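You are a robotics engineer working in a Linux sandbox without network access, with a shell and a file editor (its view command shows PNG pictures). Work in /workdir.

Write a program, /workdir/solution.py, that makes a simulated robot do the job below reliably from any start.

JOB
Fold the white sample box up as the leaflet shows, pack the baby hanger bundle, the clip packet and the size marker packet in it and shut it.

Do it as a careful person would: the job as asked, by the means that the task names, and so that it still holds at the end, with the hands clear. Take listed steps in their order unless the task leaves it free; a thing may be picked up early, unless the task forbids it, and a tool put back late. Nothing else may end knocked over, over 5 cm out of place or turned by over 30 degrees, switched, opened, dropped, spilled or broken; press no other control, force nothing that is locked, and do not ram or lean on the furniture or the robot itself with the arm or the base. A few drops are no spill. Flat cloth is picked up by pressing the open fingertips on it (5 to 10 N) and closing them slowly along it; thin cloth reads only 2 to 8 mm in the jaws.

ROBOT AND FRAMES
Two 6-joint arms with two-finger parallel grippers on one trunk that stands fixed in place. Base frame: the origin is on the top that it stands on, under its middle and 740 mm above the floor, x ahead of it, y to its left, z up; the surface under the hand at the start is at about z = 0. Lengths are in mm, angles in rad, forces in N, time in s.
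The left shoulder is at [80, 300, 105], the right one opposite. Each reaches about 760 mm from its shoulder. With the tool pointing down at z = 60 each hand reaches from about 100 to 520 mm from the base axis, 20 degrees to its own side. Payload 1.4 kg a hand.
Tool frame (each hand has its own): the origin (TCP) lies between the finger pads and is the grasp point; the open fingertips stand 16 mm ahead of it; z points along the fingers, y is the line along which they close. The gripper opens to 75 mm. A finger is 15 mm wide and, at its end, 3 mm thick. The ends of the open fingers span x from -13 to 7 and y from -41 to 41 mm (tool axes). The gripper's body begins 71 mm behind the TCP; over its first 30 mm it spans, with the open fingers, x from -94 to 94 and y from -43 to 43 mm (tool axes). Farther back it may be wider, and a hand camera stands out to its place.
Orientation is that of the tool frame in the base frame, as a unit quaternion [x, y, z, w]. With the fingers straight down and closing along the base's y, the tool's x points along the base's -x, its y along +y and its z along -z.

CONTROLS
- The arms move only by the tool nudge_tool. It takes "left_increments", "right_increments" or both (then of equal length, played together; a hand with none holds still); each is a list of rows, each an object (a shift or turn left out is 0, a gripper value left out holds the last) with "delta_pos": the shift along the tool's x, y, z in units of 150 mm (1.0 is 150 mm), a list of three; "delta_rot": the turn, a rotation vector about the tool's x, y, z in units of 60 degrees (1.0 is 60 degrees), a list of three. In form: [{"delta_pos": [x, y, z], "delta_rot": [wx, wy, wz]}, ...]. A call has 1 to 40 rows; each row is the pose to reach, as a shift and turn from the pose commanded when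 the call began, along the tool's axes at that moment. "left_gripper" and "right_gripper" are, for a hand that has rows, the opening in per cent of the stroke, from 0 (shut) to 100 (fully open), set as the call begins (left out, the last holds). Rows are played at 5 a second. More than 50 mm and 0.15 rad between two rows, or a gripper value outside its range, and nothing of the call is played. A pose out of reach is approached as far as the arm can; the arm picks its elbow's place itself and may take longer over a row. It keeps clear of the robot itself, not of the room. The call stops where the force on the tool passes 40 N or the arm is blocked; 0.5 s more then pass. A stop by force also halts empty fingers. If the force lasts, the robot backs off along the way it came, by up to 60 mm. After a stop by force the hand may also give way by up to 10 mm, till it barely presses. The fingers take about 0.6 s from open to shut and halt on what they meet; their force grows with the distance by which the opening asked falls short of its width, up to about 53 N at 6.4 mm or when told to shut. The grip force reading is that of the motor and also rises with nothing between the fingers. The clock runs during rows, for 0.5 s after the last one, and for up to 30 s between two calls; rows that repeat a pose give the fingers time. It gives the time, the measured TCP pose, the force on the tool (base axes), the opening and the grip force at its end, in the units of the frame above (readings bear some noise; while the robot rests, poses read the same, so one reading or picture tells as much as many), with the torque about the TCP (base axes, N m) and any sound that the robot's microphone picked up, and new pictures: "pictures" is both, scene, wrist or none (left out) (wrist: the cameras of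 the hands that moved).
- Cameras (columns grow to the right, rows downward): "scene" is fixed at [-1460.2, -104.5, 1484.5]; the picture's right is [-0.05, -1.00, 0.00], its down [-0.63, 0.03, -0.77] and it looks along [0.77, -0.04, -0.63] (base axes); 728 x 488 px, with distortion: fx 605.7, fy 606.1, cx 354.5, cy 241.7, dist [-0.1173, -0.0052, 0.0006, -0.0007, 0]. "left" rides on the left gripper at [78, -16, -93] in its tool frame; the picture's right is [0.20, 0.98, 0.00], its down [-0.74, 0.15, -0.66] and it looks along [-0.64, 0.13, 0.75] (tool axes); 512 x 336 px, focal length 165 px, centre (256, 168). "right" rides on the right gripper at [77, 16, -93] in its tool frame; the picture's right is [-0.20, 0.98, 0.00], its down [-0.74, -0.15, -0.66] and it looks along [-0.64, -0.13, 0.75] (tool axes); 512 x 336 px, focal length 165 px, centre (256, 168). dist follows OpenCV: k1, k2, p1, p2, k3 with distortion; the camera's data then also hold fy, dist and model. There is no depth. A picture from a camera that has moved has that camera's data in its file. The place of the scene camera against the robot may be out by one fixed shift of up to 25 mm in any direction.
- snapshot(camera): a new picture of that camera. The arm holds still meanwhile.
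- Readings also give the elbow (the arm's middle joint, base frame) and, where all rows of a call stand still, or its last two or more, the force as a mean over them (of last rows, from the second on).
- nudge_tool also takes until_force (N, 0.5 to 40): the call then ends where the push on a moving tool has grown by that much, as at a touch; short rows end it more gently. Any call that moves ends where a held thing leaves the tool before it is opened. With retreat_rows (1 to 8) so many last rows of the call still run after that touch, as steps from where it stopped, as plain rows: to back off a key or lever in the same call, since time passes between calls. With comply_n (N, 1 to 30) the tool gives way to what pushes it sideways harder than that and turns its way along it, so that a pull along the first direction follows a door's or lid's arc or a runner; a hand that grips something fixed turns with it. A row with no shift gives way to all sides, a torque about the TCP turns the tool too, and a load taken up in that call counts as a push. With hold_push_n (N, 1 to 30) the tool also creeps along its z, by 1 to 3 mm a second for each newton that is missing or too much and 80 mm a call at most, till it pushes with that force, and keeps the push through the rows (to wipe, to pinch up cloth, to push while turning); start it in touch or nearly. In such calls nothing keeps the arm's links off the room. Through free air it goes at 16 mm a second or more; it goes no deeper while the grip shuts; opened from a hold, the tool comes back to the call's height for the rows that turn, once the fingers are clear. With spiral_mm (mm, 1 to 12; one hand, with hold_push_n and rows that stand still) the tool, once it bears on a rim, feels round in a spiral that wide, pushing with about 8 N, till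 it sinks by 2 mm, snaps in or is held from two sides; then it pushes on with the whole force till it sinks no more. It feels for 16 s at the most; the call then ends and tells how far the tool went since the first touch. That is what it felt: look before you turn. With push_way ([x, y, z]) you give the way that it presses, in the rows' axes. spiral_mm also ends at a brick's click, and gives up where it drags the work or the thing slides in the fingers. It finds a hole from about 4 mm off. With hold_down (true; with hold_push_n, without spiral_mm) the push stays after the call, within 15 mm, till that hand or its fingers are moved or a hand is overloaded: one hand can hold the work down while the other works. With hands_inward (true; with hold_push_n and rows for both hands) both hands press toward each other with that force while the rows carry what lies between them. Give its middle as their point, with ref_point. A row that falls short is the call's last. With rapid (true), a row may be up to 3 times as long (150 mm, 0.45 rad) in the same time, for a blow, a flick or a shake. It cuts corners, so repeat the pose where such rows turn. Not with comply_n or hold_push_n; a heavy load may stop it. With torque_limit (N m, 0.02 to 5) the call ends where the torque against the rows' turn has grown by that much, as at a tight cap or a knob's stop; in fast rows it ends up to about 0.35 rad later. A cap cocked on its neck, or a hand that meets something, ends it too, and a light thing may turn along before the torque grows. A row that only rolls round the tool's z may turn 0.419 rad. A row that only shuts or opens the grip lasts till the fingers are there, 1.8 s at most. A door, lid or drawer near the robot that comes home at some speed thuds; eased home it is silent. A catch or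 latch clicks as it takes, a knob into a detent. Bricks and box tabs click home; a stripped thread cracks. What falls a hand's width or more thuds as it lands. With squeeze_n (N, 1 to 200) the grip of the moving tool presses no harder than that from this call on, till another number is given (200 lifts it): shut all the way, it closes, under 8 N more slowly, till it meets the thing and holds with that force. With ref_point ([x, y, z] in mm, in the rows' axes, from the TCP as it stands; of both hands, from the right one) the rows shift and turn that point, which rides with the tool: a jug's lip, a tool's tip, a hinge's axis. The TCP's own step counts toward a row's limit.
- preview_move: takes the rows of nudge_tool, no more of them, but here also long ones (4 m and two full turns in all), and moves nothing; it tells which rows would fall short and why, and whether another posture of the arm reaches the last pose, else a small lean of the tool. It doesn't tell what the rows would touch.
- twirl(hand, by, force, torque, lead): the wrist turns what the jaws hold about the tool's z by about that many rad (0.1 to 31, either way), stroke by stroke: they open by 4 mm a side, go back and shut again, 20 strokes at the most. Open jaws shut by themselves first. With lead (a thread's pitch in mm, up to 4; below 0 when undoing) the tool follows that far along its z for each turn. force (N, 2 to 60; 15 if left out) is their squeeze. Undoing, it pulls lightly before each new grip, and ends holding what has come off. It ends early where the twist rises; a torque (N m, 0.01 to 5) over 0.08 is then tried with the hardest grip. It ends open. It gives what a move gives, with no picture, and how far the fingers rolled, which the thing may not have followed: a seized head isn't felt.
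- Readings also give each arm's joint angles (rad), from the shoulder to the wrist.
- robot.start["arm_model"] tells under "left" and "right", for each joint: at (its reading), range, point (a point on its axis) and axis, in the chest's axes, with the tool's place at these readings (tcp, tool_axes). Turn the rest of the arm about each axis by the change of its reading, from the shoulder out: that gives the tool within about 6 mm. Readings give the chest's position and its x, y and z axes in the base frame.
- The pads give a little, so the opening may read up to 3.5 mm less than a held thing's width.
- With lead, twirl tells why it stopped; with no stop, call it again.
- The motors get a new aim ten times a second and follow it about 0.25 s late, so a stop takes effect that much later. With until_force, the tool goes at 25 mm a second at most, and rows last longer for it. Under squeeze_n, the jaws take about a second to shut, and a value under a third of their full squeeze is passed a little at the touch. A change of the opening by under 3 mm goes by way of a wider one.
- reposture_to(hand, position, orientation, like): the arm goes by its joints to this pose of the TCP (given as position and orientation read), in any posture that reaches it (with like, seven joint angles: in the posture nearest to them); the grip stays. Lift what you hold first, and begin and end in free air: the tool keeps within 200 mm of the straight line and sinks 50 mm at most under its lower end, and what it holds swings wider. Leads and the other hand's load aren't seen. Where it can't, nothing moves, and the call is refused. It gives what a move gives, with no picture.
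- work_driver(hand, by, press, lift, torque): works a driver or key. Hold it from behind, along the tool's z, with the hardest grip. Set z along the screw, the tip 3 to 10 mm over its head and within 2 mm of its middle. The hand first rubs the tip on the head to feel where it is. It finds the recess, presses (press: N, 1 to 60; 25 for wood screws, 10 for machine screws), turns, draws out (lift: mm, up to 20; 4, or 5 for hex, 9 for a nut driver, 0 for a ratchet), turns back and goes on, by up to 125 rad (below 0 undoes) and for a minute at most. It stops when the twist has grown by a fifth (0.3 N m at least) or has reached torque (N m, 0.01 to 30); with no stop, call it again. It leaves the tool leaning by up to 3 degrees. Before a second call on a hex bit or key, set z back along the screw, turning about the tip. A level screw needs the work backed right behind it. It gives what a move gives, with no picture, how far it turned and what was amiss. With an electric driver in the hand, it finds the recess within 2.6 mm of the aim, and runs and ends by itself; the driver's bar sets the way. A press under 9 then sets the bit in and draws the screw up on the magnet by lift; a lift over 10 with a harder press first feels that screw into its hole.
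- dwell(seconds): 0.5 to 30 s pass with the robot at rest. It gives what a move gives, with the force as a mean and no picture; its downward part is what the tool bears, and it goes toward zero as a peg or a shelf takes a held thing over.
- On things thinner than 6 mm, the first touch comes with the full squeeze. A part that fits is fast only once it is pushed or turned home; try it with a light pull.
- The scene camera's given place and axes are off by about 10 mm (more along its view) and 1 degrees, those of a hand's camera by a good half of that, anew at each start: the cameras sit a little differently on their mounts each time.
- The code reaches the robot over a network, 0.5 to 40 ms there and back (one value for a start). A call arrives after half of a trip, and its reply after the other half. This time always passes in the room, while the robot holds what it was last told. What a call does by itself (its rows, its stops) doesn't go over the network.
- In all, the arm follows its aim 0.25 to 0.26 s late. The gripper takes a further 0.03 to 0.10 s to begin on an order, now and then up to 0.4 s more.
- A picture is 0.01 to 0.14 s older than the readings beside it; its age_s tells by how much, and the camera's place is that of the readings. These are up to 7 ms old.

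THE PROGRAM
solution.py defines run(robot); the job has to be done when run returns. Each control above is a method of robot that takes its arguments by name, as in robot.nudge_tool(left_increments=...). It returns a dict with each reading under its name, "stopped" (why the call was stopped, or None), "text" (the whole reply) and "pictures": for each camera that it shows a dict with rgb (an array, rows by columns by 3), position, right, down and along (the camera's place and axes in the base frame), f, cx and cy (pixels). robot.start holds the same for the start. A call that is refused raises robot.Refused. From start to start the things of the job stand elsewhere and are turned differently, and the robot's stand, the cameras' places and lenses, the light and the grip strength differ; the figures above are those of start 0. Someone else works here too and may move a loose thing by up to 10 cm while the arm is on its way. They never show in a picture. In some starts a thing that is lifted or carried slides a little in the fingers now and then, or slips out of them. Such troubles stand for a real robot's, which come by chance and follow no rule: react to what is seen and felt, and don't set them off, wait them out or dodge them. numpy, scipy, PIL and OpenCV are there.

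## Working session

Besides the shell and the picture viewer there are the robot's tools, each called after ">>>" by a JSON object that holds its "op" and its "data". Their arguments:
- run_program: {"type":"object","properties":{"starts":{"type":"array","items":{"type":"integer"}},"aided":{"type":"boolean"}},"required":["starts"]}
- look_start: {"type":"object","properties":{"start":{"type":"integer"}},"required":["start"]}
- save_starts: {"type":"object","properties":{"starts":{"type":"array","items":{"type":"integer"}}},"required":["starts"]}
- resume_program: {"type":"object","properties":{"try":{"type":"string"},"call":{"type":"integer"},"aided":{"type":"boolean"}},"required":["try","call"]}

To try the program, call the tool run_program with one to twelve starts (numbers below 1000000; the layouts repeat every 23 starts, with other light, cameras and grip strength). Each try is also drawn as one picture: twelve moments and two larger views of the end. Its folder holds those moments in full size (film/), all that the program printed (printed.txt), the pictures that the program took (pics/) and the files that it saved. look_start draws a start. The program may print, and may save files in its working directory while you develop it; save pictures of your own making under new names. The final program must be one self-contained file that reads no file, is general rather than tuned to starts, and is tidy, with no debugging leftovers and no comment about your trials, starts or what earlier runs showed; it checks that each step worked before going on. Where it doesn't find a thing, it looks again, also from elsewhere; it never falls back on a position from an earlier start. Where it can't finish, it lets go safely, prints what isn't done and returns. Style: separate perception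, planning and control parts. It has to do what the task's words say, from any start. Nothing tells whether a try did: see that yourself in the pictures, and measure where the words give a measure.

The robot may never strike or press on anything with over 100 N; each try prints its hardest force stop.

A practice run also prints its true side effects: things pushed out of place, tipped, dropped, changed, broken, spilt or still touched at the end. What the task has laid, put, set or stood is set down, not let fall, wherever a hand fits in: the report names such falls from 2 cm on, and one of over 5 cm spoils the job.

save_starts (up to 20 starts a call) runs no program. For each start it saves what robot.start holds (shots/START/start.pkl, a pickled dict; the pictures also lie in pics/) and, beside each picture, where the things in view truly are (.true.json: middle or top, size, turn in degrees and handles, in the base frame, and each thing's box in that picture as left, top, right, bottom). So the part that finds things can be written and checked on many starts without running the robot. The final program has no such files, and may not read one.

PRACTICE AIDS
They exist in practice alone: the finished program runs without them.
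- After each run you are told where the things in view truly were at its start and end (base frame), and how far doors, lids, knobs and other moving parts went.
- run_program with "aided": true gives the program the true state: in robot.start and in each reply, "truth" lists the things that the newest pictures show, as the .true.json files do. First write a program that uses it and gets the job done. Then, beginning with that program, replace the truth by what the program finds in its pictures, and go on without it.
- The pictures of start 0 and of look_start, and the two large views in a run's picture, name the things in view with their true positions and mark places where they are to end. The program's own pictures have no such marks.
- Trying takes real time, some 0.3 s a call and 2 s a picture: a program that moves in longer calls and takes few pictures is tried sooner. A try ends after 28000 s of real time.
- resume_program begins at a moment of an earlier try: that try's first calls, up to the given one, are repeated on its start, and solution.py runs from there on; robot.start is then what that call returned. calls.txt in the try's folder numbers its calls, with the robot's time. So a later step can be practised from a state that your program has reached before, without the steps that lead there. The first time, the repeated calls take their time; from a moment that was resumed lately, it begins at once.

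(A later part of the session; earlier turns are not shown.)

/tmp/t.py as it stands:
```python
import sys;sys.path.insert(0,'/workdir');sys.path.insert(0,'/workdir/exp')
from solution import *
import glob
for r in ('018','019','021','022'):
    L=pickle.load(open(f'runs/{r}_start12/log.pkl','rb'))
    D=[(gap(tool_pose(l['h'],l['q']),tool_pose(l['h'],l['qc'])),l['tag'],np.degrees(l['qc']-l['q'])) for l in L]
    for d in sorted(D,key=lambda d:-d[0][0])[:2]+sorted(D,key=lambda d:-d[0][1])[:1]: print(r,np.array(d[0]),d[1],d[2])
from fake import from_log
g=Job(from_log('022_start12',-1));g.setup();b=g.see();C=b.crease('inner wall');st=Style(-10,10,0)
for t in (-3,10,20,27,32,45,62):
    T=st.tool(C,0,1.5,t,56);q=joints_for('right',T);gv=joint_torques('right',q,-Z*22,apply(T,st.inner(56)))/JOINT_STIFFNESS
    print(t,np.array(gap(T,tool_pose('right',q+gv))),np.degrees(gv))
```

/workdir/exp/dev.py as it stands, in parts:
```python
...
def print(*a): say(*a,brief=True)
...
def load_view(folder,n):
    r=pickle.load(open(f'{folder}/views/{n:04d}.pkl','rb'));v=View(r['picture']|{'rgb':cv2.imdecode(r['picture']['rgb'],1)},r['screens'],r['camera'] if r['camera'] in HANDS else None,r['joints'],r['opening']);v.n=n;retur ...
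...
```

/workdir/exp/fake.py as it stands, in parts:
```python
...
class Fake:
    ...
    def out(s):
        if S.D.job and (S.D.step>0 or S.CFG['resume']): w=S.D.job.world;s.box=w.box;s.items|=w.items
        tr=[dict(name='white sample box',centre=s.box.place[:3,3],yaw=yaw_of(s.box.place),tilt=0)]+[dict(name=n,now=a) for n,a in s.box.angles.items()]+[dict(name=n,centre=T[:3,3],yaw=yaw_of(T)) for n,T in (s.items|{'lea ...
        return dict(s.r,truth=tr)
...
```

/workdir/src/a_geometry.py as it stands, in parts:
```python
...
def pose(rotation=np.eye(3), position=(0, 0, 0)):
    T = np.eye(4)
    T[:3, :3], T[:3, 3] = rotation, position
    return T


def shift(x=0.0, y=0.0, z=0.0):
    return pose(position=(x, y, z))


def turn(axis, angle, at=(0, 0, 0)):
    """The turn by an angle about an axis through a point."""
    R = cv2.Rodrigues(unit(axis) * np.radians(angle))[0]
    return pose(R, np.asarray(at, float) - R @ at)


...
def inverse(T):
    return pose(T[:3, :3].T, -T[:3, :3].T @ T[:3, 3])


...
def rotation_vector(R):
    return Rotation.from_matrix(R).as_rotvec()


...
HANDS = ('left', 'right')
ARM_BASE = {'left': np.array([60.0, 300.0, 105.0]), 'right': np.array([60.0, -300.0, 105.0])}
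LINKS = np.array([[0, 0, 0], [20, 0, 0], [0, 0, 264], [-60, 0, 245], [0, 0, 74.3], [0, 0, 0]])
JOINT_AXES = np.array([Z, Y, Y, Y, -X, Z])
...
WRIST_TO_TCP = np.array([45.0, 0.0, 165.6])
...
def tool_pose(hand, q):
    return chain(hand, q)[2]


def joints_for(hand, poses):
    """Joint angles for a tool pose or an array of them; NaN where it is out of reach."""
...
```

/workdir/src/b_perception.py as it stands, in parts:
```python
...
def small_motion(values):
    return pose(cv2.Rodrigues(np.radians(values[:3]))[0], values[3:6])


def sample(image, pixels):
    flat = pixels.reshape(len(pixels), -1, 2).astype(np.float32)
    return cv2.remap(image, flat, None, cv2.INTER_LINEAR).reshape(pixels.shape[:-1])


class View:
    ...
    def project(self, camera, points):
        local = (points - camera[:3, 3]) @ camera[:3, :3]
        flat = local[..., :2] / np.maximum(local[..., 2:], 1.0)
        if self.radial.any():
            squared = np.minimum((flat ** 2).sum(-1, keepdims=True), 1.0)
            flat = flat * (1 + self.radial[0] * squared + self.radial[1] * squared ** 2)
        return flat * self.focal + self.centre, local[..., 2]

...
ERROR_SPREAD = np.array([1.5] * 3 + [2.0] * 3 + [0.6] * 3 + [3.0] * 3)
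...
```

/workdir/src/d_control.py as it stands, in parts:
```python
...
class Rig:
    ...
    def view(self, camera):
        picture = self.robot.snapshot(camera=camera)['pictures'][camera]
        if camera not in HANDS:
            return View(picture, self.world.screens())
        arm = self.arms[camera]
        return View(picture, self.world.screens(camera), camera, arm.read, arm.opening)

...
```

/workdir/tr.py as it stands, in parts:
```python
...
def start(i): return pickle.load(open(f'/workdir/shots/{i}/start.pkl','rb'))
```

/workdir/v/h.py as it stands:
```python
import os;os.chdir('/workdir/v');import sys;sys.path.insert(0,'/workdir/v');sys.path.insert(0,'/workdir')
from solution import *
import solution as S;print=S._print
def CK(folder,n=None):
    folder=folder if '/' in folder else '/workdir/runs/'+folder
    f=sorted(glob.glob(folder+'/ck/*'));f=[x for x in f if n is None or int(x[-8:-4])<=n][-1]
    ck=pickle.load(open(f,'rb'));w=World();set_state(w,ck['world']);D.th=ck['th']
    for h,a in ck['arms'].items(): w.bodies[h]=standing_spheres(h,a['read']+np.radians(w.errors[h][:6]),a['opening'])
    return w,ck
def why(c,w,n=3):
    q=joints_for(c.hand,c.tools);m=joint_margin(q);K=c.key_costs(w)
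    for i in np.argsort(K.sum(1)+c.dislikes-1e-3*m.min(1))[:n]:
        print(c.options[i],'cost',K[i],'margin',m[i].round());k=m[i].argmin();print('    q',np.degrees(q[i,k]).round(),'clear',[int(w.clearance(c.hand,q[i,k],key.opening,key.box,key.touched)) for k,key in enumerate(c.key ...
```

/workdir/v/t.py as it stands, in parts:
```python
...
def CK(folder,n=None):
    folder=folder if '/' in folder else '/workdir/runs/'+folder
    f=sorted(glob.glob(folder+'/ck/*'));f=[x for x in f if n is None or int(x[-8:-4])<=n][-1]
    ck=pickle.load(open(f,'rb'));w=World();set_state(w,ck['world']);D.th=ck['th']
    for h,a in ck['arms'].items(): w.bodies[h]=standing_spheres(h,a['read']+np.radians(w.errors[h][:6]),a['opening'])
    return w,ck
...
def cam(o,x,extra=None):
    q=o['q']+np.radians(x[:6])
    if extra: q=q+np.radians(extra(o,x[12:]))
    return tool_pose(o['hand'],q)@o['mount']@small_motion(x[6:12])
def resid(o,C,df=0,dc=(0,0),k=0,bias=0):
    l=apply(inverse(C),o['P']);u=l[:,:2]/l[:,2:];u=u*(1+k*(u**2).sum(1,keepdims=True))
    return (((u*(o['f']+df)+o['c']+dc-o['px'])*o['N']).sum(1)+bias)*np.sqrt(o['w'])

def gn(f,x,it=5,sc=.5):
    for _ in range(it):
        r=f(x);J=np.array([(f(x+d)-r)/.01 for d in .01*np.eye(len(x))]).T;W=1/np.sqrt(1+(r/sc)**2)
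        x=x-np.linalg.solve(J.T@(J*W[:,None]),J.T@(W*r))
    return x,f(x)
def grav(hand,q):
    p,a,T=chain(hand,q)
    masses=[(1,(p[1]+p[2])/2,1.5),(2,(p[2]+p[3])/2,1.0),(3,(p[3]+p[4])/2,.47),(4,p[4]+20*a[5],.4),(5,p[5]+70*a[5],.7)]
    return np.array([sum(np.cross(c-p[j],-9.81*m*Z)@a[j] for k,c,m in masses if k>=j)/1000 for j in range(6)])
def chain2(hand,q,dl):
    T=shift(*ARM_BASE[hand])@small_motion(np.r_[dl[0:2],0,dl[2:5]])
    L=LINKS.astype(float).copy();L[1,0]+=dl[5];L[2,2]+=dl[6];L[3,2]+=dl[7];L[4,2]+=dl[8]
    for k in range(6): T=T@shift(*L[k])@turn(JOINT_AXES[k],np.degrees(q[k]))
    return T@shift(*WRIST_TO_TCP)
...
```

```bash
cd /workdir && export OPENBLAS_NUM_THREADS=1 && cat v/h.py v/cal.py - > v/t.py <<'E'
np.set_printoptions(precision=2)
L=pickle.load(open('/workdir/runs/012_start12/log.pkl','rb'))[:26]
for e in L[::3]: qj=np.array(e['last']['right_joint angles']);print(np.degrees(joints_for('right',e['meas']['right'])),np.degrees(joints_for('right',e['meas']['right'])-np.delete(qj,2)),qj[2])
st=pickle.load(open('/workdir/shots/2/start.pkl','rb'));print(st['arm_model']['right']);print(st['chest position'],st['chest axes'])
E
time timeout 500 python3 -u - < v/t.py
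```

```text
[  0.29   8.54 115.59  69.03 -30.61  57.09] [  -0.28    0.06   -0.09   -0.07 -151.34   -0.43] 0.0
[-26.63   0.38 104.59  69.76   7.83 -93.93] [  0.19  -0.13   0.2   -0.14 -74.39   0.15] 0.0
[-12.67  23.76  96.04  65.33 -20.93 -22.01] [   0.05    0.27   -0.28    0.01 -131.85    0.11] 0.0
[ 13.04  -5.1  114.17  54.71 -38.04   6.07] [  -0.14    0.23   -0.25   -0.06 -166.15   -0.23] 0.0
[  5.87  11.39 107.95  56.84  -4.06 -19.  ] [  0.08   0.28  -0.22  -0.05 -98.08   0.19] 0.0
[-32.43  -4.81 129.34  52.55  30.89  16.13] [  0.06   0.29  -0.04  -0.27 -28.18   0.03] 0.0
[-12.37  19.72 103.08  59.49 -40.32 -15.44] [  -0.05    0.24   -0.23    0.01 -170.61   -0.02] 0.0
[ -9.55  -2.91 120.01  69.68  -7.19  93.59] [  -0.27   -0.1     0.09   -0.11 -104.36   -0.2 ] 0.0
[-33.87 -15.04 125.29  46.27  30.8  -25.38] [  0.22   0.14  -0.19  -0.03 -28.27   0.23] 0.0
{'at': [0.00908, 0.45291, 0.0, 1.28561, 1.42367, 1.5598, 0.01658], 'range': [[-2.58309, 3.01942], [-1.53589, 2.05949], [0.0, 0.0], [0.03491, 3.05433], [-1.53589, 1.53589], [0.03491, 3.10669], [-2.05949, 2.05949]], 'point': [[60.0, -300.0, -40.9], [80.0, -299.8, 0.0], [80.0, -299.8, 0.0], [195.5, -298.7, 237.4], [447.1, -296.5, 255.7], [485.0, -296.1, 180.9], [444.8, -296.1, 146.4]], 'axis': [[0.0, 0.0, 1.0], [-0.0091, 1.0, 0.0], [0.0, 0.0, 0.0], [-0.0091, 1.0, 0.0], [-0.0091, 1.0, 0.0], [-0.9997, -0.0091, 0.0206], [-0.0207, 0.0108, -0.9997]], 'slides': [False, False, False, False, False, False, False], 'tcp': [398.1, -294.4, 16.4], 'tool_axes': [[-0.9998, 0.0075, 0.0208], [0.0078, 0.9999, 0.0107], [-0.0207, 0.0108, -0.9997]]}
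[-0.1, 0.0, 105.1] [[1.0, 0.0, 0.0], [0.0, 1.0, 0.0], [0.0, 0.0, 1.0]]
real	0m0.754s
user	0m0.642s
sys	0m0.103s
```

```bash
cd /workdir && export OPENBLAS_NUM_THREADS=1 && cat >> v/cal.py <<'E'
def twist(C0,C1):
    d=inverse(C0)@C1;return np.r_[np.degrees(rotation_vector(d[:3,:3])),d[:3,3]]
def framesq(hand,q):
    T=shift(*ARM_BASE[hand]);F=[T]
    for k in range(6): T=T@shift(*LINKS[k])@turn(JOINT_AXES[k],np.degrees(q[k]));F.append(T)
    return F
def prep(o,hand='right'):
    C=o['C'];r=resid(o,C);J=np.array([(resid(o,C@small_motion(d))-r)/.001 for d in .001*np.eye(6)]).T
    H=J.T@J/.3**2/2;cov=np.linalg.inv(H+np.diag([.1]*3+[.01]*3))+np.diag([.05**2]*3+[.3**2]*3)
    o['cov']=cov;o['L']=np.linalg.cholesky(np.linalg.inv(cov)).T
def adj(F,C):
    "6x6: twist in frame F -> twist in camera frame"
    return np.array([twist(C,F@small_motion(d)@inverse(F)@C)/.01 for d in .01*np.eye(6)]).T
E
cat v/h.py v/cal.py - > v/t.py <<'E'
np.set_printoptions(precision=2)
for s in ('057_start12','057_start2','057_start8'):
    O=pickle.load(open(f'/workdir/v/obs_{s}.pkl','rb'))
    oo=[x for x in O if x['hand']=='right' and x['res']<.35]
    x0,_=gn(lambda x:np.concatenate([resid(v,cam(v,np.r_[x[:5],0,x[5:]])) for v in oo[:25]]+[x*.05]),np.zeros(11),3);x0=np.r_[x0[:5],0,x0[5:]]
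    cols={};y=[];Ls=[]
    for o in oo:
        prep(o);C=cam(o,x0);F=framesq('right',o['q']+np.radians(x0[:6]));y.append(twist(C,o['C']));Ls.append(o['L']);g=grav('right',o['q']);c={}
        A=[adj(f,C) for f in F]
        for k in range(7):
            for i,nm in enumerate(('rx','ry','rz','x','y','z')): c[f'F{k}{nm}']=A[k][:,i]
        for k in range(6):
            j=A[k+1][:,:3]@JOINT_AXES[k];c[f'q{k+1}']=j;q=o['q'][k]
            if k: c[f'g{k+1}']=j*g[k];c[f's{k+1}']=j*np.tanh(g[k]/.05)
            for m in (1,2,3): c[f'sin{m}q{k+1}']=j*np.sin(m*q);c[f'cos{m}q{k+1}']=j*np.cos(m*q)
        for i in range(6): c[f'm{i}']=np.eye(6)[i]
        T=F[6]@shift(*WRIST_TO_TCP);At=adj(pose(position=T[:3,3]),C)
        for i,nm in enumerate(('rx','ry','rz','x','y','z')):
            c['T'+nm]=At[:,i]
            for a in range(3): c['T'+nm+'*'+'xyz'[a]]=At[:,i]*(T[a,3]-ARM_BASE['right'][a])/100
        for k,v in c.items(): cols.setdefault(k,[]).append(v)
    y=np.array(y);Ls=np.array(Ls);cols={k:np.einsum('nij,nj->ni',Ls,np.array(v)) for k,v in cols.items()};Y_=np.einsum('nij,nj->ni',Ls,y)
    sel=[f'q{k}' for k in range(1,6)]+[f'm{i}' for i in range(6)]
    def fit(sel):
        A=np.stack([cols[k].ravel() for k in sel],1);W=np.ones(len(oo))
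        for _ in range(4):
            w=np.repeat(W,6);x=np.linalg.solve(A.T@(A*w[:,None])+1e-2*np.eye(len(sel)),A.T@(w*Y_.ravel()));r=(Y_.ravel()-A@x).reshape(-1,6);m=(r**2).mean(1);W=1/(1+m/np.median(m)/2)
        return np.mean(np.log(1+m)),x,np.median(m)
    print(s,len(oo),'base chi2 %.1f'%fit(sel)[2])
    for it in range(9):
        sc=sorted((fit(sel+[k])[0],k) for k in cols if k not in sel);sel.append(sc[0][1]);print('   +',[(k,round(float(v),2)) for v,k in sc[:3]],'chi2 %.1f'%fit(sel)[2])
    print(dict(zip(sel[11:],fit(sel)[1][11:].round(2).tolist())))
E
time timeout 500 python3 -u - < v/t.py
```

```text
057_start12 40 base chi2 15.7
   + [('F0x', 2.02), ('Tx', 2.02), ('Tx*x', 2.1)] chi2 6.6
   + [('F0y', 1.84), ('Ty', 1.84), ('Ty*x', 1.85)] chi2 5.0
   + [('g4', 1.62), ('s4', 1.67), ('cos2q5', 1.71)] chi2 3.3
   + [('cos3q5', 1.47), ('cos2q5', 1.47), ('cos1q5', 1.47)] chi2 2.6
   + [('sin1q1', 1.39), ('sin2q1', 1.4), ('s2', 1.4)] chi2 2.8
   + [('s2', 1.33), ('g2', 1.35), ('sin1q2', 1.35)] chi2 2.8
   + [('g2', 1.29), ('sin1q2', 1.29), ('sin2q2', 1.29)] chi2 2.3
   + [('sin3q6', 1.26), ('sin1q4', 1.26), ('cos2q4', 1.26)] chi2 2.3
   + [('sin1q4', 1.23), ('cos2q4', 1.23), ('sin3q4', 1.23)] chi2 2.2
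{'F0x': -6.62, 'F0y': -2.63, 'g4': 0.68, 'cos3q5': 0.15, 'sin1q1': -0.15, 's2': 0.47, 'g2': 0.05, 'sin3q6': 0.11, 'sin1q4': -1.65}
057_start2 115 base chi2 14.5
   + [('F0x', 2.71), ('Tx', 2.71), ('Try', 2.72)] chi2 13.6
   + [('F0ry', 2.62), ('Trx*y', 2.64), ('Try', 2.64)] chi2 11.9
   + [('g4', 2.52), ('cos1q4', 2.53), ('sin3q4', 2.53)] chi2 11.0
   + [('sin3q5', 2.46), ('sin2q5', 2.46), ('s5', 2.46)] chi2 10.0
   + [('sin1q6', 2.4), ('F1ry', 2.42), ('F1z', 2.42)] chi2 10.1
   + [('Trz*z', 2.35), ('F0y', 2.35), ('Ty', 2.35)] chi2 9.5
   + [('F0y', 2.29), ('Ty', 2.29), ('F1z', 2.31)] chi2 8.3
   + [('F2z', 2.25), ('F1ry', 2.26), ('F1z', 2.26)] chi2 8.5
   + [('sin3q2', 2.24), ('sin2q2', 2.24), ('sin1q2', 2.24)] chi2 8.0
{'F0x': -3.4, 'F0ry': -0.95, 'g4': 0.8, 'sin3q5': -0.41, 'sin1q6': -0.22, 'Trz*z': -0.45, 'F0y': 1.43, 'F2z': 1.76, 'sin3q2': 0.09}
057_start8 148 base chi2 21.5
   + [('F0x', 2.86), ('Tx', 2.86), ('Ty*x', 2.94)] chi2 15.8
   + [('F0y', 2.7), ('Ty', 2.7), ('Ty*x', 2.76)] chi2 13.0
   + [('g4', 2.63), ('s4', 2.63), ('g3', 2.66)] chi2 12.5
   + [('cos3q6', 2.59), ('Try', 2.59), ('F0ry', 2.59)] chi2 12.0
   + [('Try', 2.55), ('F0ry', 2.55), ('Try*y', 2.56)] chi2 10.2
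   + [('sin2q5', 2.51), ('sin1q5', 2.51), ('sin3q5', 2.51)] chi2 10.2
   + [('F0ry', 2.49), ('Try*x', 2.5), ('Tz*x', 2.5)] chi2 10.3
   + [('F0rx', 2.47), ('g2', 2.47), ('sin1q2', 2.47)] chi2 10.3
   + [('g2', 2.45), ('sin1q2', 2.45), ('cos2q1', 2.45)] chi2 10.2
{'F0x': 4.76, 'F0y': -3.86, 'g4': 0.66, 'cos3q6': -0.2, 'Try': -0.01, 'sin2q5': -0.38, 'F0ry': -0.74, 'F0rx': -0.18, 'g2': 0.03}
real	0m6.972s
user	0m6.864s
sys	0m0.095s
```

```bash
cd /workdir && export OPENBLAS_NUM_THREADS=1 && cat v/h.py v/cal.py - > v/t.py <<'E'
ims=[]
for s in ('057_start12','057_start2','057_start8'):
    w,ck=CK(s);row=[]
    for hand in HANDS:
        V=[load_view('/workdir/runs/'+s,n) for n in ck['surveyed']];V=[v for v in V if v.hand==hand]
        m=np.max([v.rgb for v in V],0);v=V[0]
        x0,y0,k=170,130,5
        im=cv2.resize(m[y0:y0+100,x0:x0+170,::-1],None,fx=k,fy=k,interpolation=cv2.INTER_CUBIC)
        for M,col in ((v.mount,(0,0,255)),(v.mount@small_motion(w.errors[hand][6:]),(0,255,0))):
          for sd in (1,-1):
            P=np.array([(7,37.5,-30),(7,37.5,8),(-6.5,37.5,16),(-6.5,40.5,16),(7,40.5,8),(7,43.5,-15)])*(1,sd,1)
            px=(v.project(M,P)[0]-(x0,y0)+.5)*k
            cv2.polylines(im,[px.astype(np.int32)],False,col,1)
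        row.append(im)
    ims.append(np.hstack(row))
cv2.imwrite('/workdir/v/a.png',np.vstack(ims))
E
python3 - < v/t.py
```

```text
(no output)
```

View /workdir/v/a.png

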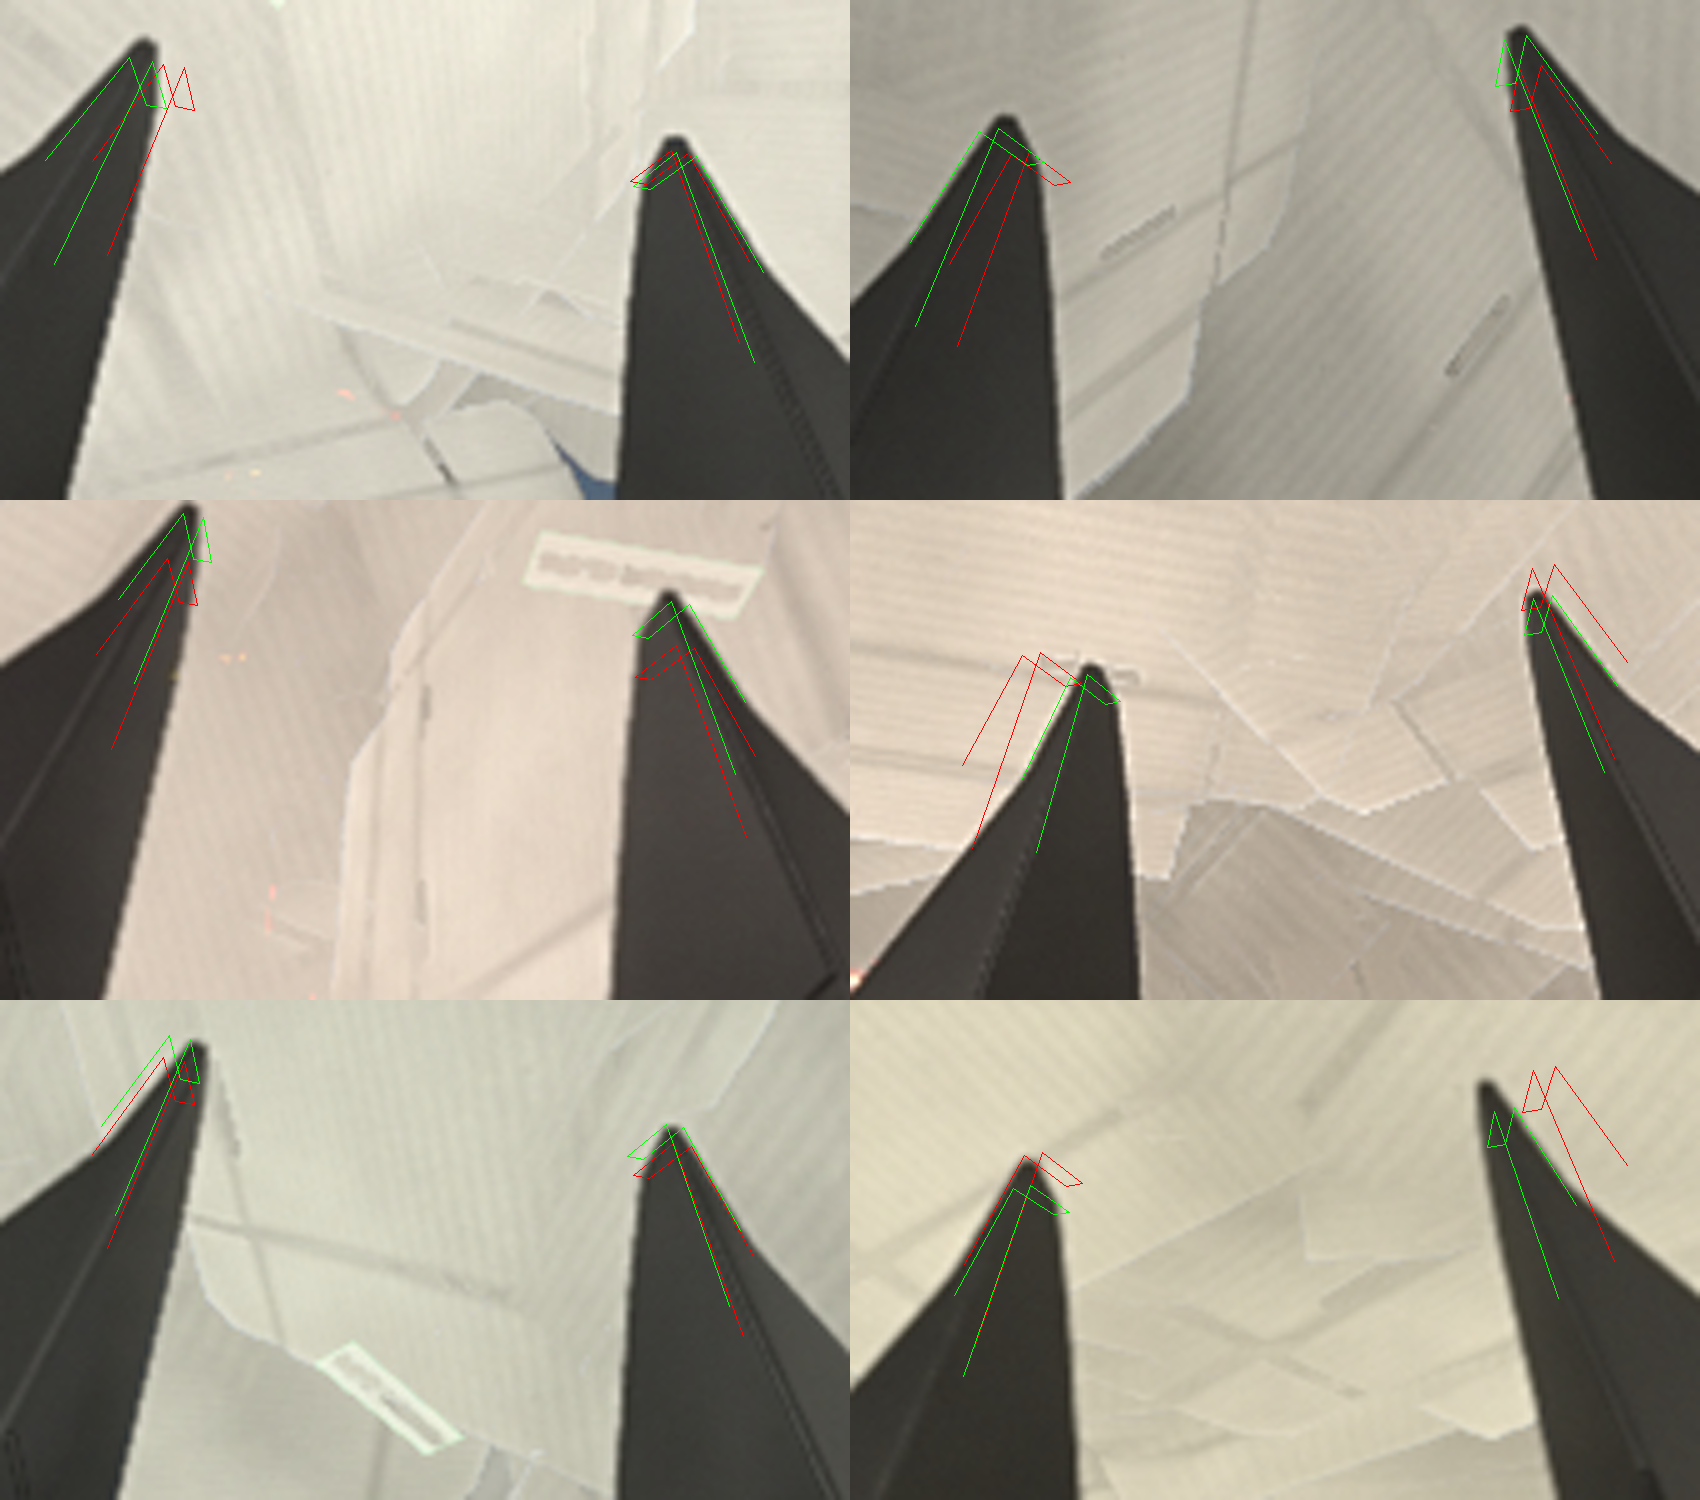

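```bash
cd /workdir && export OPENBLAS_NUM_THREADS=1 && cat >> v/cal.py <<'E'
def apexes(views):
    v=views[0];bright=np.max([view.rgb.mean(-1) for view in views],0).astype(np.float32);out=[]
    for guess in v.project(v.mount,np.array([(7,39,8),(7,-39,8)],float))[0]:
        steps=np.arange(-24,24,.25);grid=guess+np.stack(np.meshgrid(steps,steps),-1)
        patch=sample(bright,grid);dark=patch<np.percentile(patch,(2,60)).mean()
        labels=cv2.connectedComponents(dark.astype(np.uint8))[1]
        pts=grid[labels==np.bincount(labels[dark]).argmax()]
        out.append(pts[pts[:,1]<pts[:,1].min()+3].mean(0))
    return np.array(out)
E
cat v/h.py v/cal.py - > v/t.py <<'E'
np.set_printoptions(precision=2)
SS=('057_start12','057_start2','057_start8');data=[]
for s in SS:
    O=pickle.load(open(f'/workdir/v/obs_{s}.pkl','rb'));w,ck=CK(s)
    for hand in HANDS:
        V=[load_view('/workdir/runs/'+s,n) for n in ck['surveyed']];V=[v for v in V if v.hand==hand]
        oo=[x for x in O if x['hand']==hand and x['res']<.35 and np.abs(x['B']-O[0]['B']).max()<.01 and x['flat']]
        for o in oo: prep(o);o['g']=grav(hand,o['q'])
        data.append((s,hand,oo,apexes(V),V[0]));print(s,hand,len(oo),data[-1][3].ravel())
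pickle.dump(data,open('/workdir/v/caldata.pkl','wb'))
def run_fit(gs,shared_base):
  def f(x):
    R=[];G=np.zeros(10);G[gs]=x[3:3+len(gs)];k=3+len(gs)
    for i,(s,hand,oo,ap,v) in enumerate(data):
        e=x[k+12*i:k+12*i+12];b=x[k+72+2*(i//2*2 if shared_base else i):][:2]
        for o in oo:
            dq=e[:6]+np.r_[0,G[:4]*o['g'][1:5]+G[4:8]*np.tanh(o['g'][1:5]/.05),0]
            C=shift(*b)@tool_pose(hand,o['q']+np.radians(dq))@o['mount']@small_motion(e[6:]);R.append(o['L']@twist(C,o['C']))
        R.append((v.project(v.mount@small_motion(e[6:]),x[:3]*np.array([(1,1,1),(1,-1,1)]))[0]-ap).ravel()/.3);R.append(e/ERROR_SPREAD/np.r_[[1]*9,2,2,2]);R.append(b/10)
    return np.concatenate(R+[(x[:3]-(7,39,8))/(2,.7,2),x[k+72:]*1e-3])
  x,r=gn(f,np.r_[7,39,8,np.zeros(len(gs)+84)],3,2.)
  k=3+len(gs);print('apex',x[:3],'G',x[3:k],'chi2 %.2f'%np.mean(r**2))
  for i,d in enumerate(data): print('  ',d[1],x[k+12*i:k+12*i+12],x[k+72+2*i:][:2])
run_fit([0,1,2,3],False);run_fit([0,1,2,3,4,5,6,7],False);run_fit([0,1,2,3],True)
E
time python3 - < v/t.py
```

```text
057_start12 left 10 [304.56 158.5  198.05 139.07]
057_start12 right 23 [303.72 136.53 200.5  154.26]
057_start2 left 10 [303.33 149.35 206.76 131.98]
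057_start2 right 15 [307.08 149.4  217.83 164.11]
057_start8 left 10 [303.95 156.71 208.39 139.57]
057_start8 right 30 [297.09 147.3  205.17 163.38]
apex [ 5.18 39.   14.11] G [0.02 0.03 0.81 0.92] chi2 6.45
   left [ 0.4  -0.03  0.61  0.36 -0.26 -0.12  0.62  0.05 -0.37  2.16 -1.03 12.05] [ 3.32 -0.35]
   right [ 0.16 -0.52 -0.05 -1.48 -0.6   3.66 -0.09  0.45 -0.62  1.71  1.71  6.91] [-7.   -1.49]
   left [-0.34  0.38 -0.23 -3.58  0.66  0.7  -0.34 -0.31  0.07  0.91  5.21 -1.2 ] [-11.57   3.48]
   right [ -0.    -0.71   0.    -0.58  -0.39   1.26   0.76  -1.15   0.44  -1.93  -3.06 -11.78] [-3.32  1.  ]
   left [ 1.14  0.43  0.41  2.59 -1.46 -3.4  -0.03  0.3  -0.16 -1.97 -0.5  -1.09] [4.88 3.1 ]
   right [-0.94 -0.79  0.58  0.74  3.83  0.1   0.56 -0.56  0.56  6.25 -3.03 -7.4 ] [ 5.36 -4.88]
apex [ 5.16 39.   14.09] G [ 0.02  0.02  0.71  0.56 -0.25  0.34  0.09  0.1 ] chi2 6.36
   left [ 0.43  0.16  0.42  0.3  -0.25 -0.13  0.63  0.03 -0.34  2.19 -0.96 12.04] [ 3.19 -0.57]
   right [ 0.17 -0.29 -0.27 -1.52 -0.6   3.67 -0.09  0.44 -0.62  1.72  1.81  6.68] [-6.96 -1.56]
   left [-0.35  0.53 -0.37 -3.59  0.66  0.7  -0.33 -0.28  0.07  0.85  5.26 -1.15] [-11.41   3.2 ]
   right [  0.01  -0.45  -0.27  -0.55  -0.4    1.27   0.76  -1.15   0.45  -1.93  -3.01 -11.78] [-3.34  0.99]
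   left [ 1.14  0.61  0.22  2.59 -1.47 -3.39 -0.02  0.32 -0.16 -2.   -0.45 -1.09] [4.96 2.93]
   right [-0.94 -0.56  0.27  0.8   3.84  0.09  0.55 -0.57  0.55  6.29 -3.09 -7.21] [ 5.3 -4.9]
apex [ 5.55 38.89 12.81] G [0.04 0.04 0.7  0.93] chi2 8.97
   left [ 1.52  0.11  0.06  0.61 -0.76  1.63  0.57  0.72 -0.84  1.06 -0.42 11.63] [-5.69 -1.83]
   right [ 0.12 -0.87  0.31 -1.62 -0.6   3.72 -0.1   0.54 -0.7   1.47  2.29  6.52] [0. 0.]
   left [-1.01 -0.48  0.88 -3.91  0.97  0.01 -0.44 -0.56  0.17  1.48  5.58 -2.46] [-4.26  1.26]
   right [  0.08  -0.73  -0.2   -0.57  -0.41   1.61   0.8   -0.96   0.25  -2.64  -3.13 -11.48] [0. 0.]
   left [ 1.28 -0.72  2.13  2.03 -1.39 -3.13 -0.1   0.32 -0.29 -1.7   0.54 -3.38] [ 5.24 -3.73]
   right [-1.08 -0.77  0.46  0.69  3.81  0.11  0.57 -0.49  0.44  6.1  -2.77 -7.62] [0. 0.]
real	0m48.117s
user	0m46.733s
sys	0m0.400s
```

```bash
cd /workdir && export OPENBLAS_NUM_THREADS=1 && cat v/h.py v/cal.py - > v/t.py <<'E'
np.set_printoptions(precision=2)
data=pickle.load(open('/workdir/v/caldata.pkl','rb'))
for i,(s,hand,oo,ap,v) in enumerate(data):
  for name,idx in (('xy',[3,4]),('xyz',[3,4,5]),('xy+tilt',[0,1,3,4]),('all',[0,1,3,4,5]),('links',[3,4,6,7,8,9])):
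    def f(x):
        R=[];e=x[:12];b=np.zeros(10);b[idx]=x[12:]
        for o in oo:
            dq=e[:6]+np.array([0,.03,.03,.8,.8,0])*o['g']
            C=chain2(hand,o['q']+np.radians(dq),b[[0,1,3,4,5,6,7,8,9]])@o['mount']@small_motion(e[6:]);R.append(o['L']@twist(C,o['C']))
        R.append((v.project(v.mount@small_motion(e[6:]),np.array([(5.2,39,14.1),(5.2,-39,14.1)]))[0]-ap).ravel()/.3);R.append(e/ERROR_SPREAD/np.r_[[1]*9,2,2,2]);R.append(b/10)
        return np.concatenate(R)
    x,r=gn(f,np.zeros(12+len(idx)),3,2.)
    print(s[4:],hand,name.ljust(8),'chi2 %.1f'%np.mean(r**2),x[:12],x[12:],r[-26:-22])
E
time python3 - < v/t.py
```

```text
start12 left xy       chi2 5.5 [ 0.38 -0.13  0.61  0.36 -0.27 -0.04  0.64  0.11 -0.43  2.03 -1.01 12.12] [ 3.46 -0.25] [-0.02  3.36 -0.63  4.06]
start12 left xyz      chi2 5.1 [ 0.35 -0.39  0.35  0.81 -0.25 -0.17  0.64  0.03 -0.38  2.21 -0.65 11.66] [ 4.1  -1.07 -3.43] [-0.61  1.69  0.09  2.93]
start12 left xy+tilt  chi2 3.4 [ 0.29 -0.09  0.71  0.33 -0.66 -0.08  0.65  0.23 -0.72  1.91 -1.02 11.96] [ 0.12 -0.65  5.08  0.2 ] [-0.81  4.38 -0.58  3.29]
start12 left all      chi2 3.1 [ 0.29 -0.29  0.48  0.73 -0.66 -0.23  0.64  0.13 -0.61  2.17 -0.67 11.47] [ 0.1  -0.66  5.5  -0.61 -2.97] [-1.54  2.53 -0.03  2.35]
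start12 left links    chi2 4.9 [ 0.38 -0.45  0.8   0.48 -0.29 -0.15  0.61  0.07 -0.35  2.11 -0.5  11.38] [ 3.88 -0.77  2.63 -0.87 -2.13  1.95] [-0.87  0.77  0.63  2.23]
start12 right xy       chi2 2.8 [ 0.17 -0.59 -0.01 -1.52 -0.63  3.7  -0.09  0.47 -0.64  1.64  1.79  6.8 ] [-6.94 -1.53] [-1.99  0.64 -1.21 -2.88]
start12 right xyz      chi2 2.7 [ 0.16 -0.56  0.22 -1.78 -0.63  3.72 -0.09  0.49 -0.67  1.64  1.79  6.87] [-6.85 -1.61  1.2 ] [-1.99  0.7  -1.46 -2.96]
start12 right xy+tilt  chi2 2.6 [ 0.19 -0.37 -0.03 -1.56 -0.71  3.71 -0.12  0.47 -0.63  1.65  1.73  6.77] [-0.02 -0.19 -7.02 -1.37] [-2.06  0.66 -1.2  -2.83]
start12 right all      chi2 2.6 [ 0.18 -0.37  0.14 -1.74 -0.69  3.73 -0.12  0.48 -0.65  1.64  1.74  6.83] [-0.02 -0.17 -6.94 -1.44  0.88] [-2.05  0.68 -1.38 -2.91]
start12 right links    chi2 2.7 [ 0.17 -0.47  0.22 -1.88 -0.63  3.71 -0.09  0.47 -0.65  1.66  1.82  6.94] [-6.68 -1.69 -0.74  0.43 -0.04 -1.25] [-1.84  0.46 -1.45 -3.03]
start2 left xy       chi2 6.0 [-0.36  0.28 -0.19 -3.59  0.68  0.62 -0.35 -0.34  0.12  0.95  5.2  -1.3 ] [-11.39   3.41] [ 0.02 -2.14  1.07 -0.57]
start2 left xyz      chi2 6.0 [-0.36  0.32 -0.17 -3.64  0.68  0.63 -0.36 -0.34  0.12  0.94  5.15 -1.26] [-11.44   3.52   0.48] [ 0.09 -2.01  1.03 -0.47]
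start2 left xy+tilt  chi2 4.3 [-0.37 -0.03 -0.18 -3.48  0.5   0.24 -0.35 -0.46  0.14  1.19  5.09 -1.15] [  0.35  -0.44 -10.62   3.55] [ 0.44 -1.87  1.02 -0.1 ]
start2 left all      chi2 4.3 [-0.37 -0.12 -0.25 -3.33  0.49  0.2  -0.34 -0.48  0.15  1.24  5.21 -1.3 ] [  0.34  -0.47 -10.47   3.19  -1.34] [ 0.24 -2.21  1.16 -0.32]
start2 left links    chi2 5.6 [-0.29 -0.03  0.38 -3.8   0.63  0.73 -0.38 -0.29  0.1   0.8   4.87 -0.97] [-12.46   4.73   5.15  -0.41  -1.22  -1.39] [ 0.47 -1.17  0.74  0.21]
start2 right xy       chi2 5.7 [  0.01  -0.76   0.02  -0.6   -0.43   1.23   0.76  -1.17   0.48  -1.84  -2.97 -11.83] [-3.29  1.07] [ 1.27 -4.75  0.16 -0.25]
start2 right xyz      chi2 5.6 [  0.02  -0.74   0.31  -0.92  -0.44   1.41   0.77  -1.05   0.36  -2.1   -3.03 -11.77] [-3.4   0.86  1.45] [ 1.31 -4.03 -0.08 -0.23]
start2 right xy+tilt  chi2 3.2 [  0.04   0.08  -0.17  -0.64  -1.1    2.18   0.63  -0.26  -0.02  -4.05  -3.82 -12.3 ] [ 0.07 -0.82 -3.19  1.9 ] [ 0.73 -0.48 -0.26  0.58]
start2 right all      chi2 3.2 [  0.04   0.08   0.    -0.82  -1.1    2.25   0.64  -0.21  -0.08  -4.13  -3.84 -12.24] [ 0.08 -0.81 -3.24  1.8   0.88] [ 0.67 -0.21 -0.49  0.56]
start2 right links    chi2 4.8 [ -0.17  -0.67   0.17  -0.72  -0.33   1.48   0.64  -0.94   0.1   -2.4   -3.49 -13.13] [-3.16  0.61 -4.59  4.78  5.27  2.91] [ 0.07 -1.96  1.19 -0.21]
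start8 left xy       chi2 11.0 [ 1.14  0.29  0.45  2.61 -1.47 -3.43 -0.03  0.29 -0.15 -1.96 -0.48 -1.04] [4.96 3.  ] [ 2.08 -1.02 -0.19  0.34]
start8 left xyz      chi2 10.4 [ 1.1   0.11 -0.14  3.33 -1.43 -3.35 -0.02  0.34 -0.23 -1.96 -0.22 -1.49] [ 5.48  2.21 -4.35] [ 1.04 -1.59 -0.04 -0.58]
start8 left xy+tilt  chi2 5.0 [ 1.09 -0.28  0.56  2.53 -1.86 -3.79  0.08  0.21 -0.17 -1.68 -0.36 -1.4 ] [ 0.76 -0.65  6.28  3.41] [ 1.38 -0.28 -0.05  1.17]
start8 left all      chi2 4.8 [ 1.05 -0.23  0.08  3.11 -1.8  -3.74  0.07  0.26 -0.24 -1.72 -0.21 -1.72] [ 0.58 -0.7   6.71  2.87 -3.62] [ 0.72 -0.74  0.16  0.39]
start8 left links    chi2 10.0 [ 1.1   0.17  0.14  3.06 -1.4  -3.54 -0.05  0.2  -0.05 -1.79 -0.52 -1.48] [ 4.7   3.92 -1.44 -1.07  3.55  0.94] [ 1.72 -1.18  0.34  0.99]
start8 right xy       chi2 7.7 [-0.92 -0.86  0.59  0.74  3.83  0.11  0.55 -0.57  0.56  6.25 -3.01 -7.41] [ 5.34 -4.93] [ 0.29 -0.44  1.75  0.17]
start8 right xyz      chi2 7.7 [-0.93 -0.88  0.49  0.85  3.83  0.09  0.54 -0.58  0.57  6.26 -3.   -7.46] [ 5.36 -4.88 -0.57] [ 0.27 -0.52  1.85  0.11]
start8 right xy+tilt  chi2 5.3 [-0.77 -0.11  0.52  0.7   3.6   0.37  0.47 -0.44  0.57  5.98 -3.28 -7.12] [-0.13 -0.71  4.79 -4.84] [ 0.47 -0.28  1.12  0.36]
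start8 right all      chi2 5.3 [-0.78 -0.12  0.44  0.8   3.6   0.35  0.46 -0.45  0.58  5.99 -3.26 -7.16] [-0.14 -0.71  4.81 -4.81 -0.49] [ 0.44 -0.36  1.19  0.3 ]
start8 right links    chi2 7.6 [-0.93 -0.66  0.48  0.65  3.83  0.13  0.55 -0.57  0.54  6.27 -2.98 -7.51] [ 5.52 -4.99 -0.79 -1.38 -0.34 -1.62] [ 0.15 -0.47  1.81 -0.03]
real	0m30.170s
user	0m28.528s
sys	0m0.223s
```

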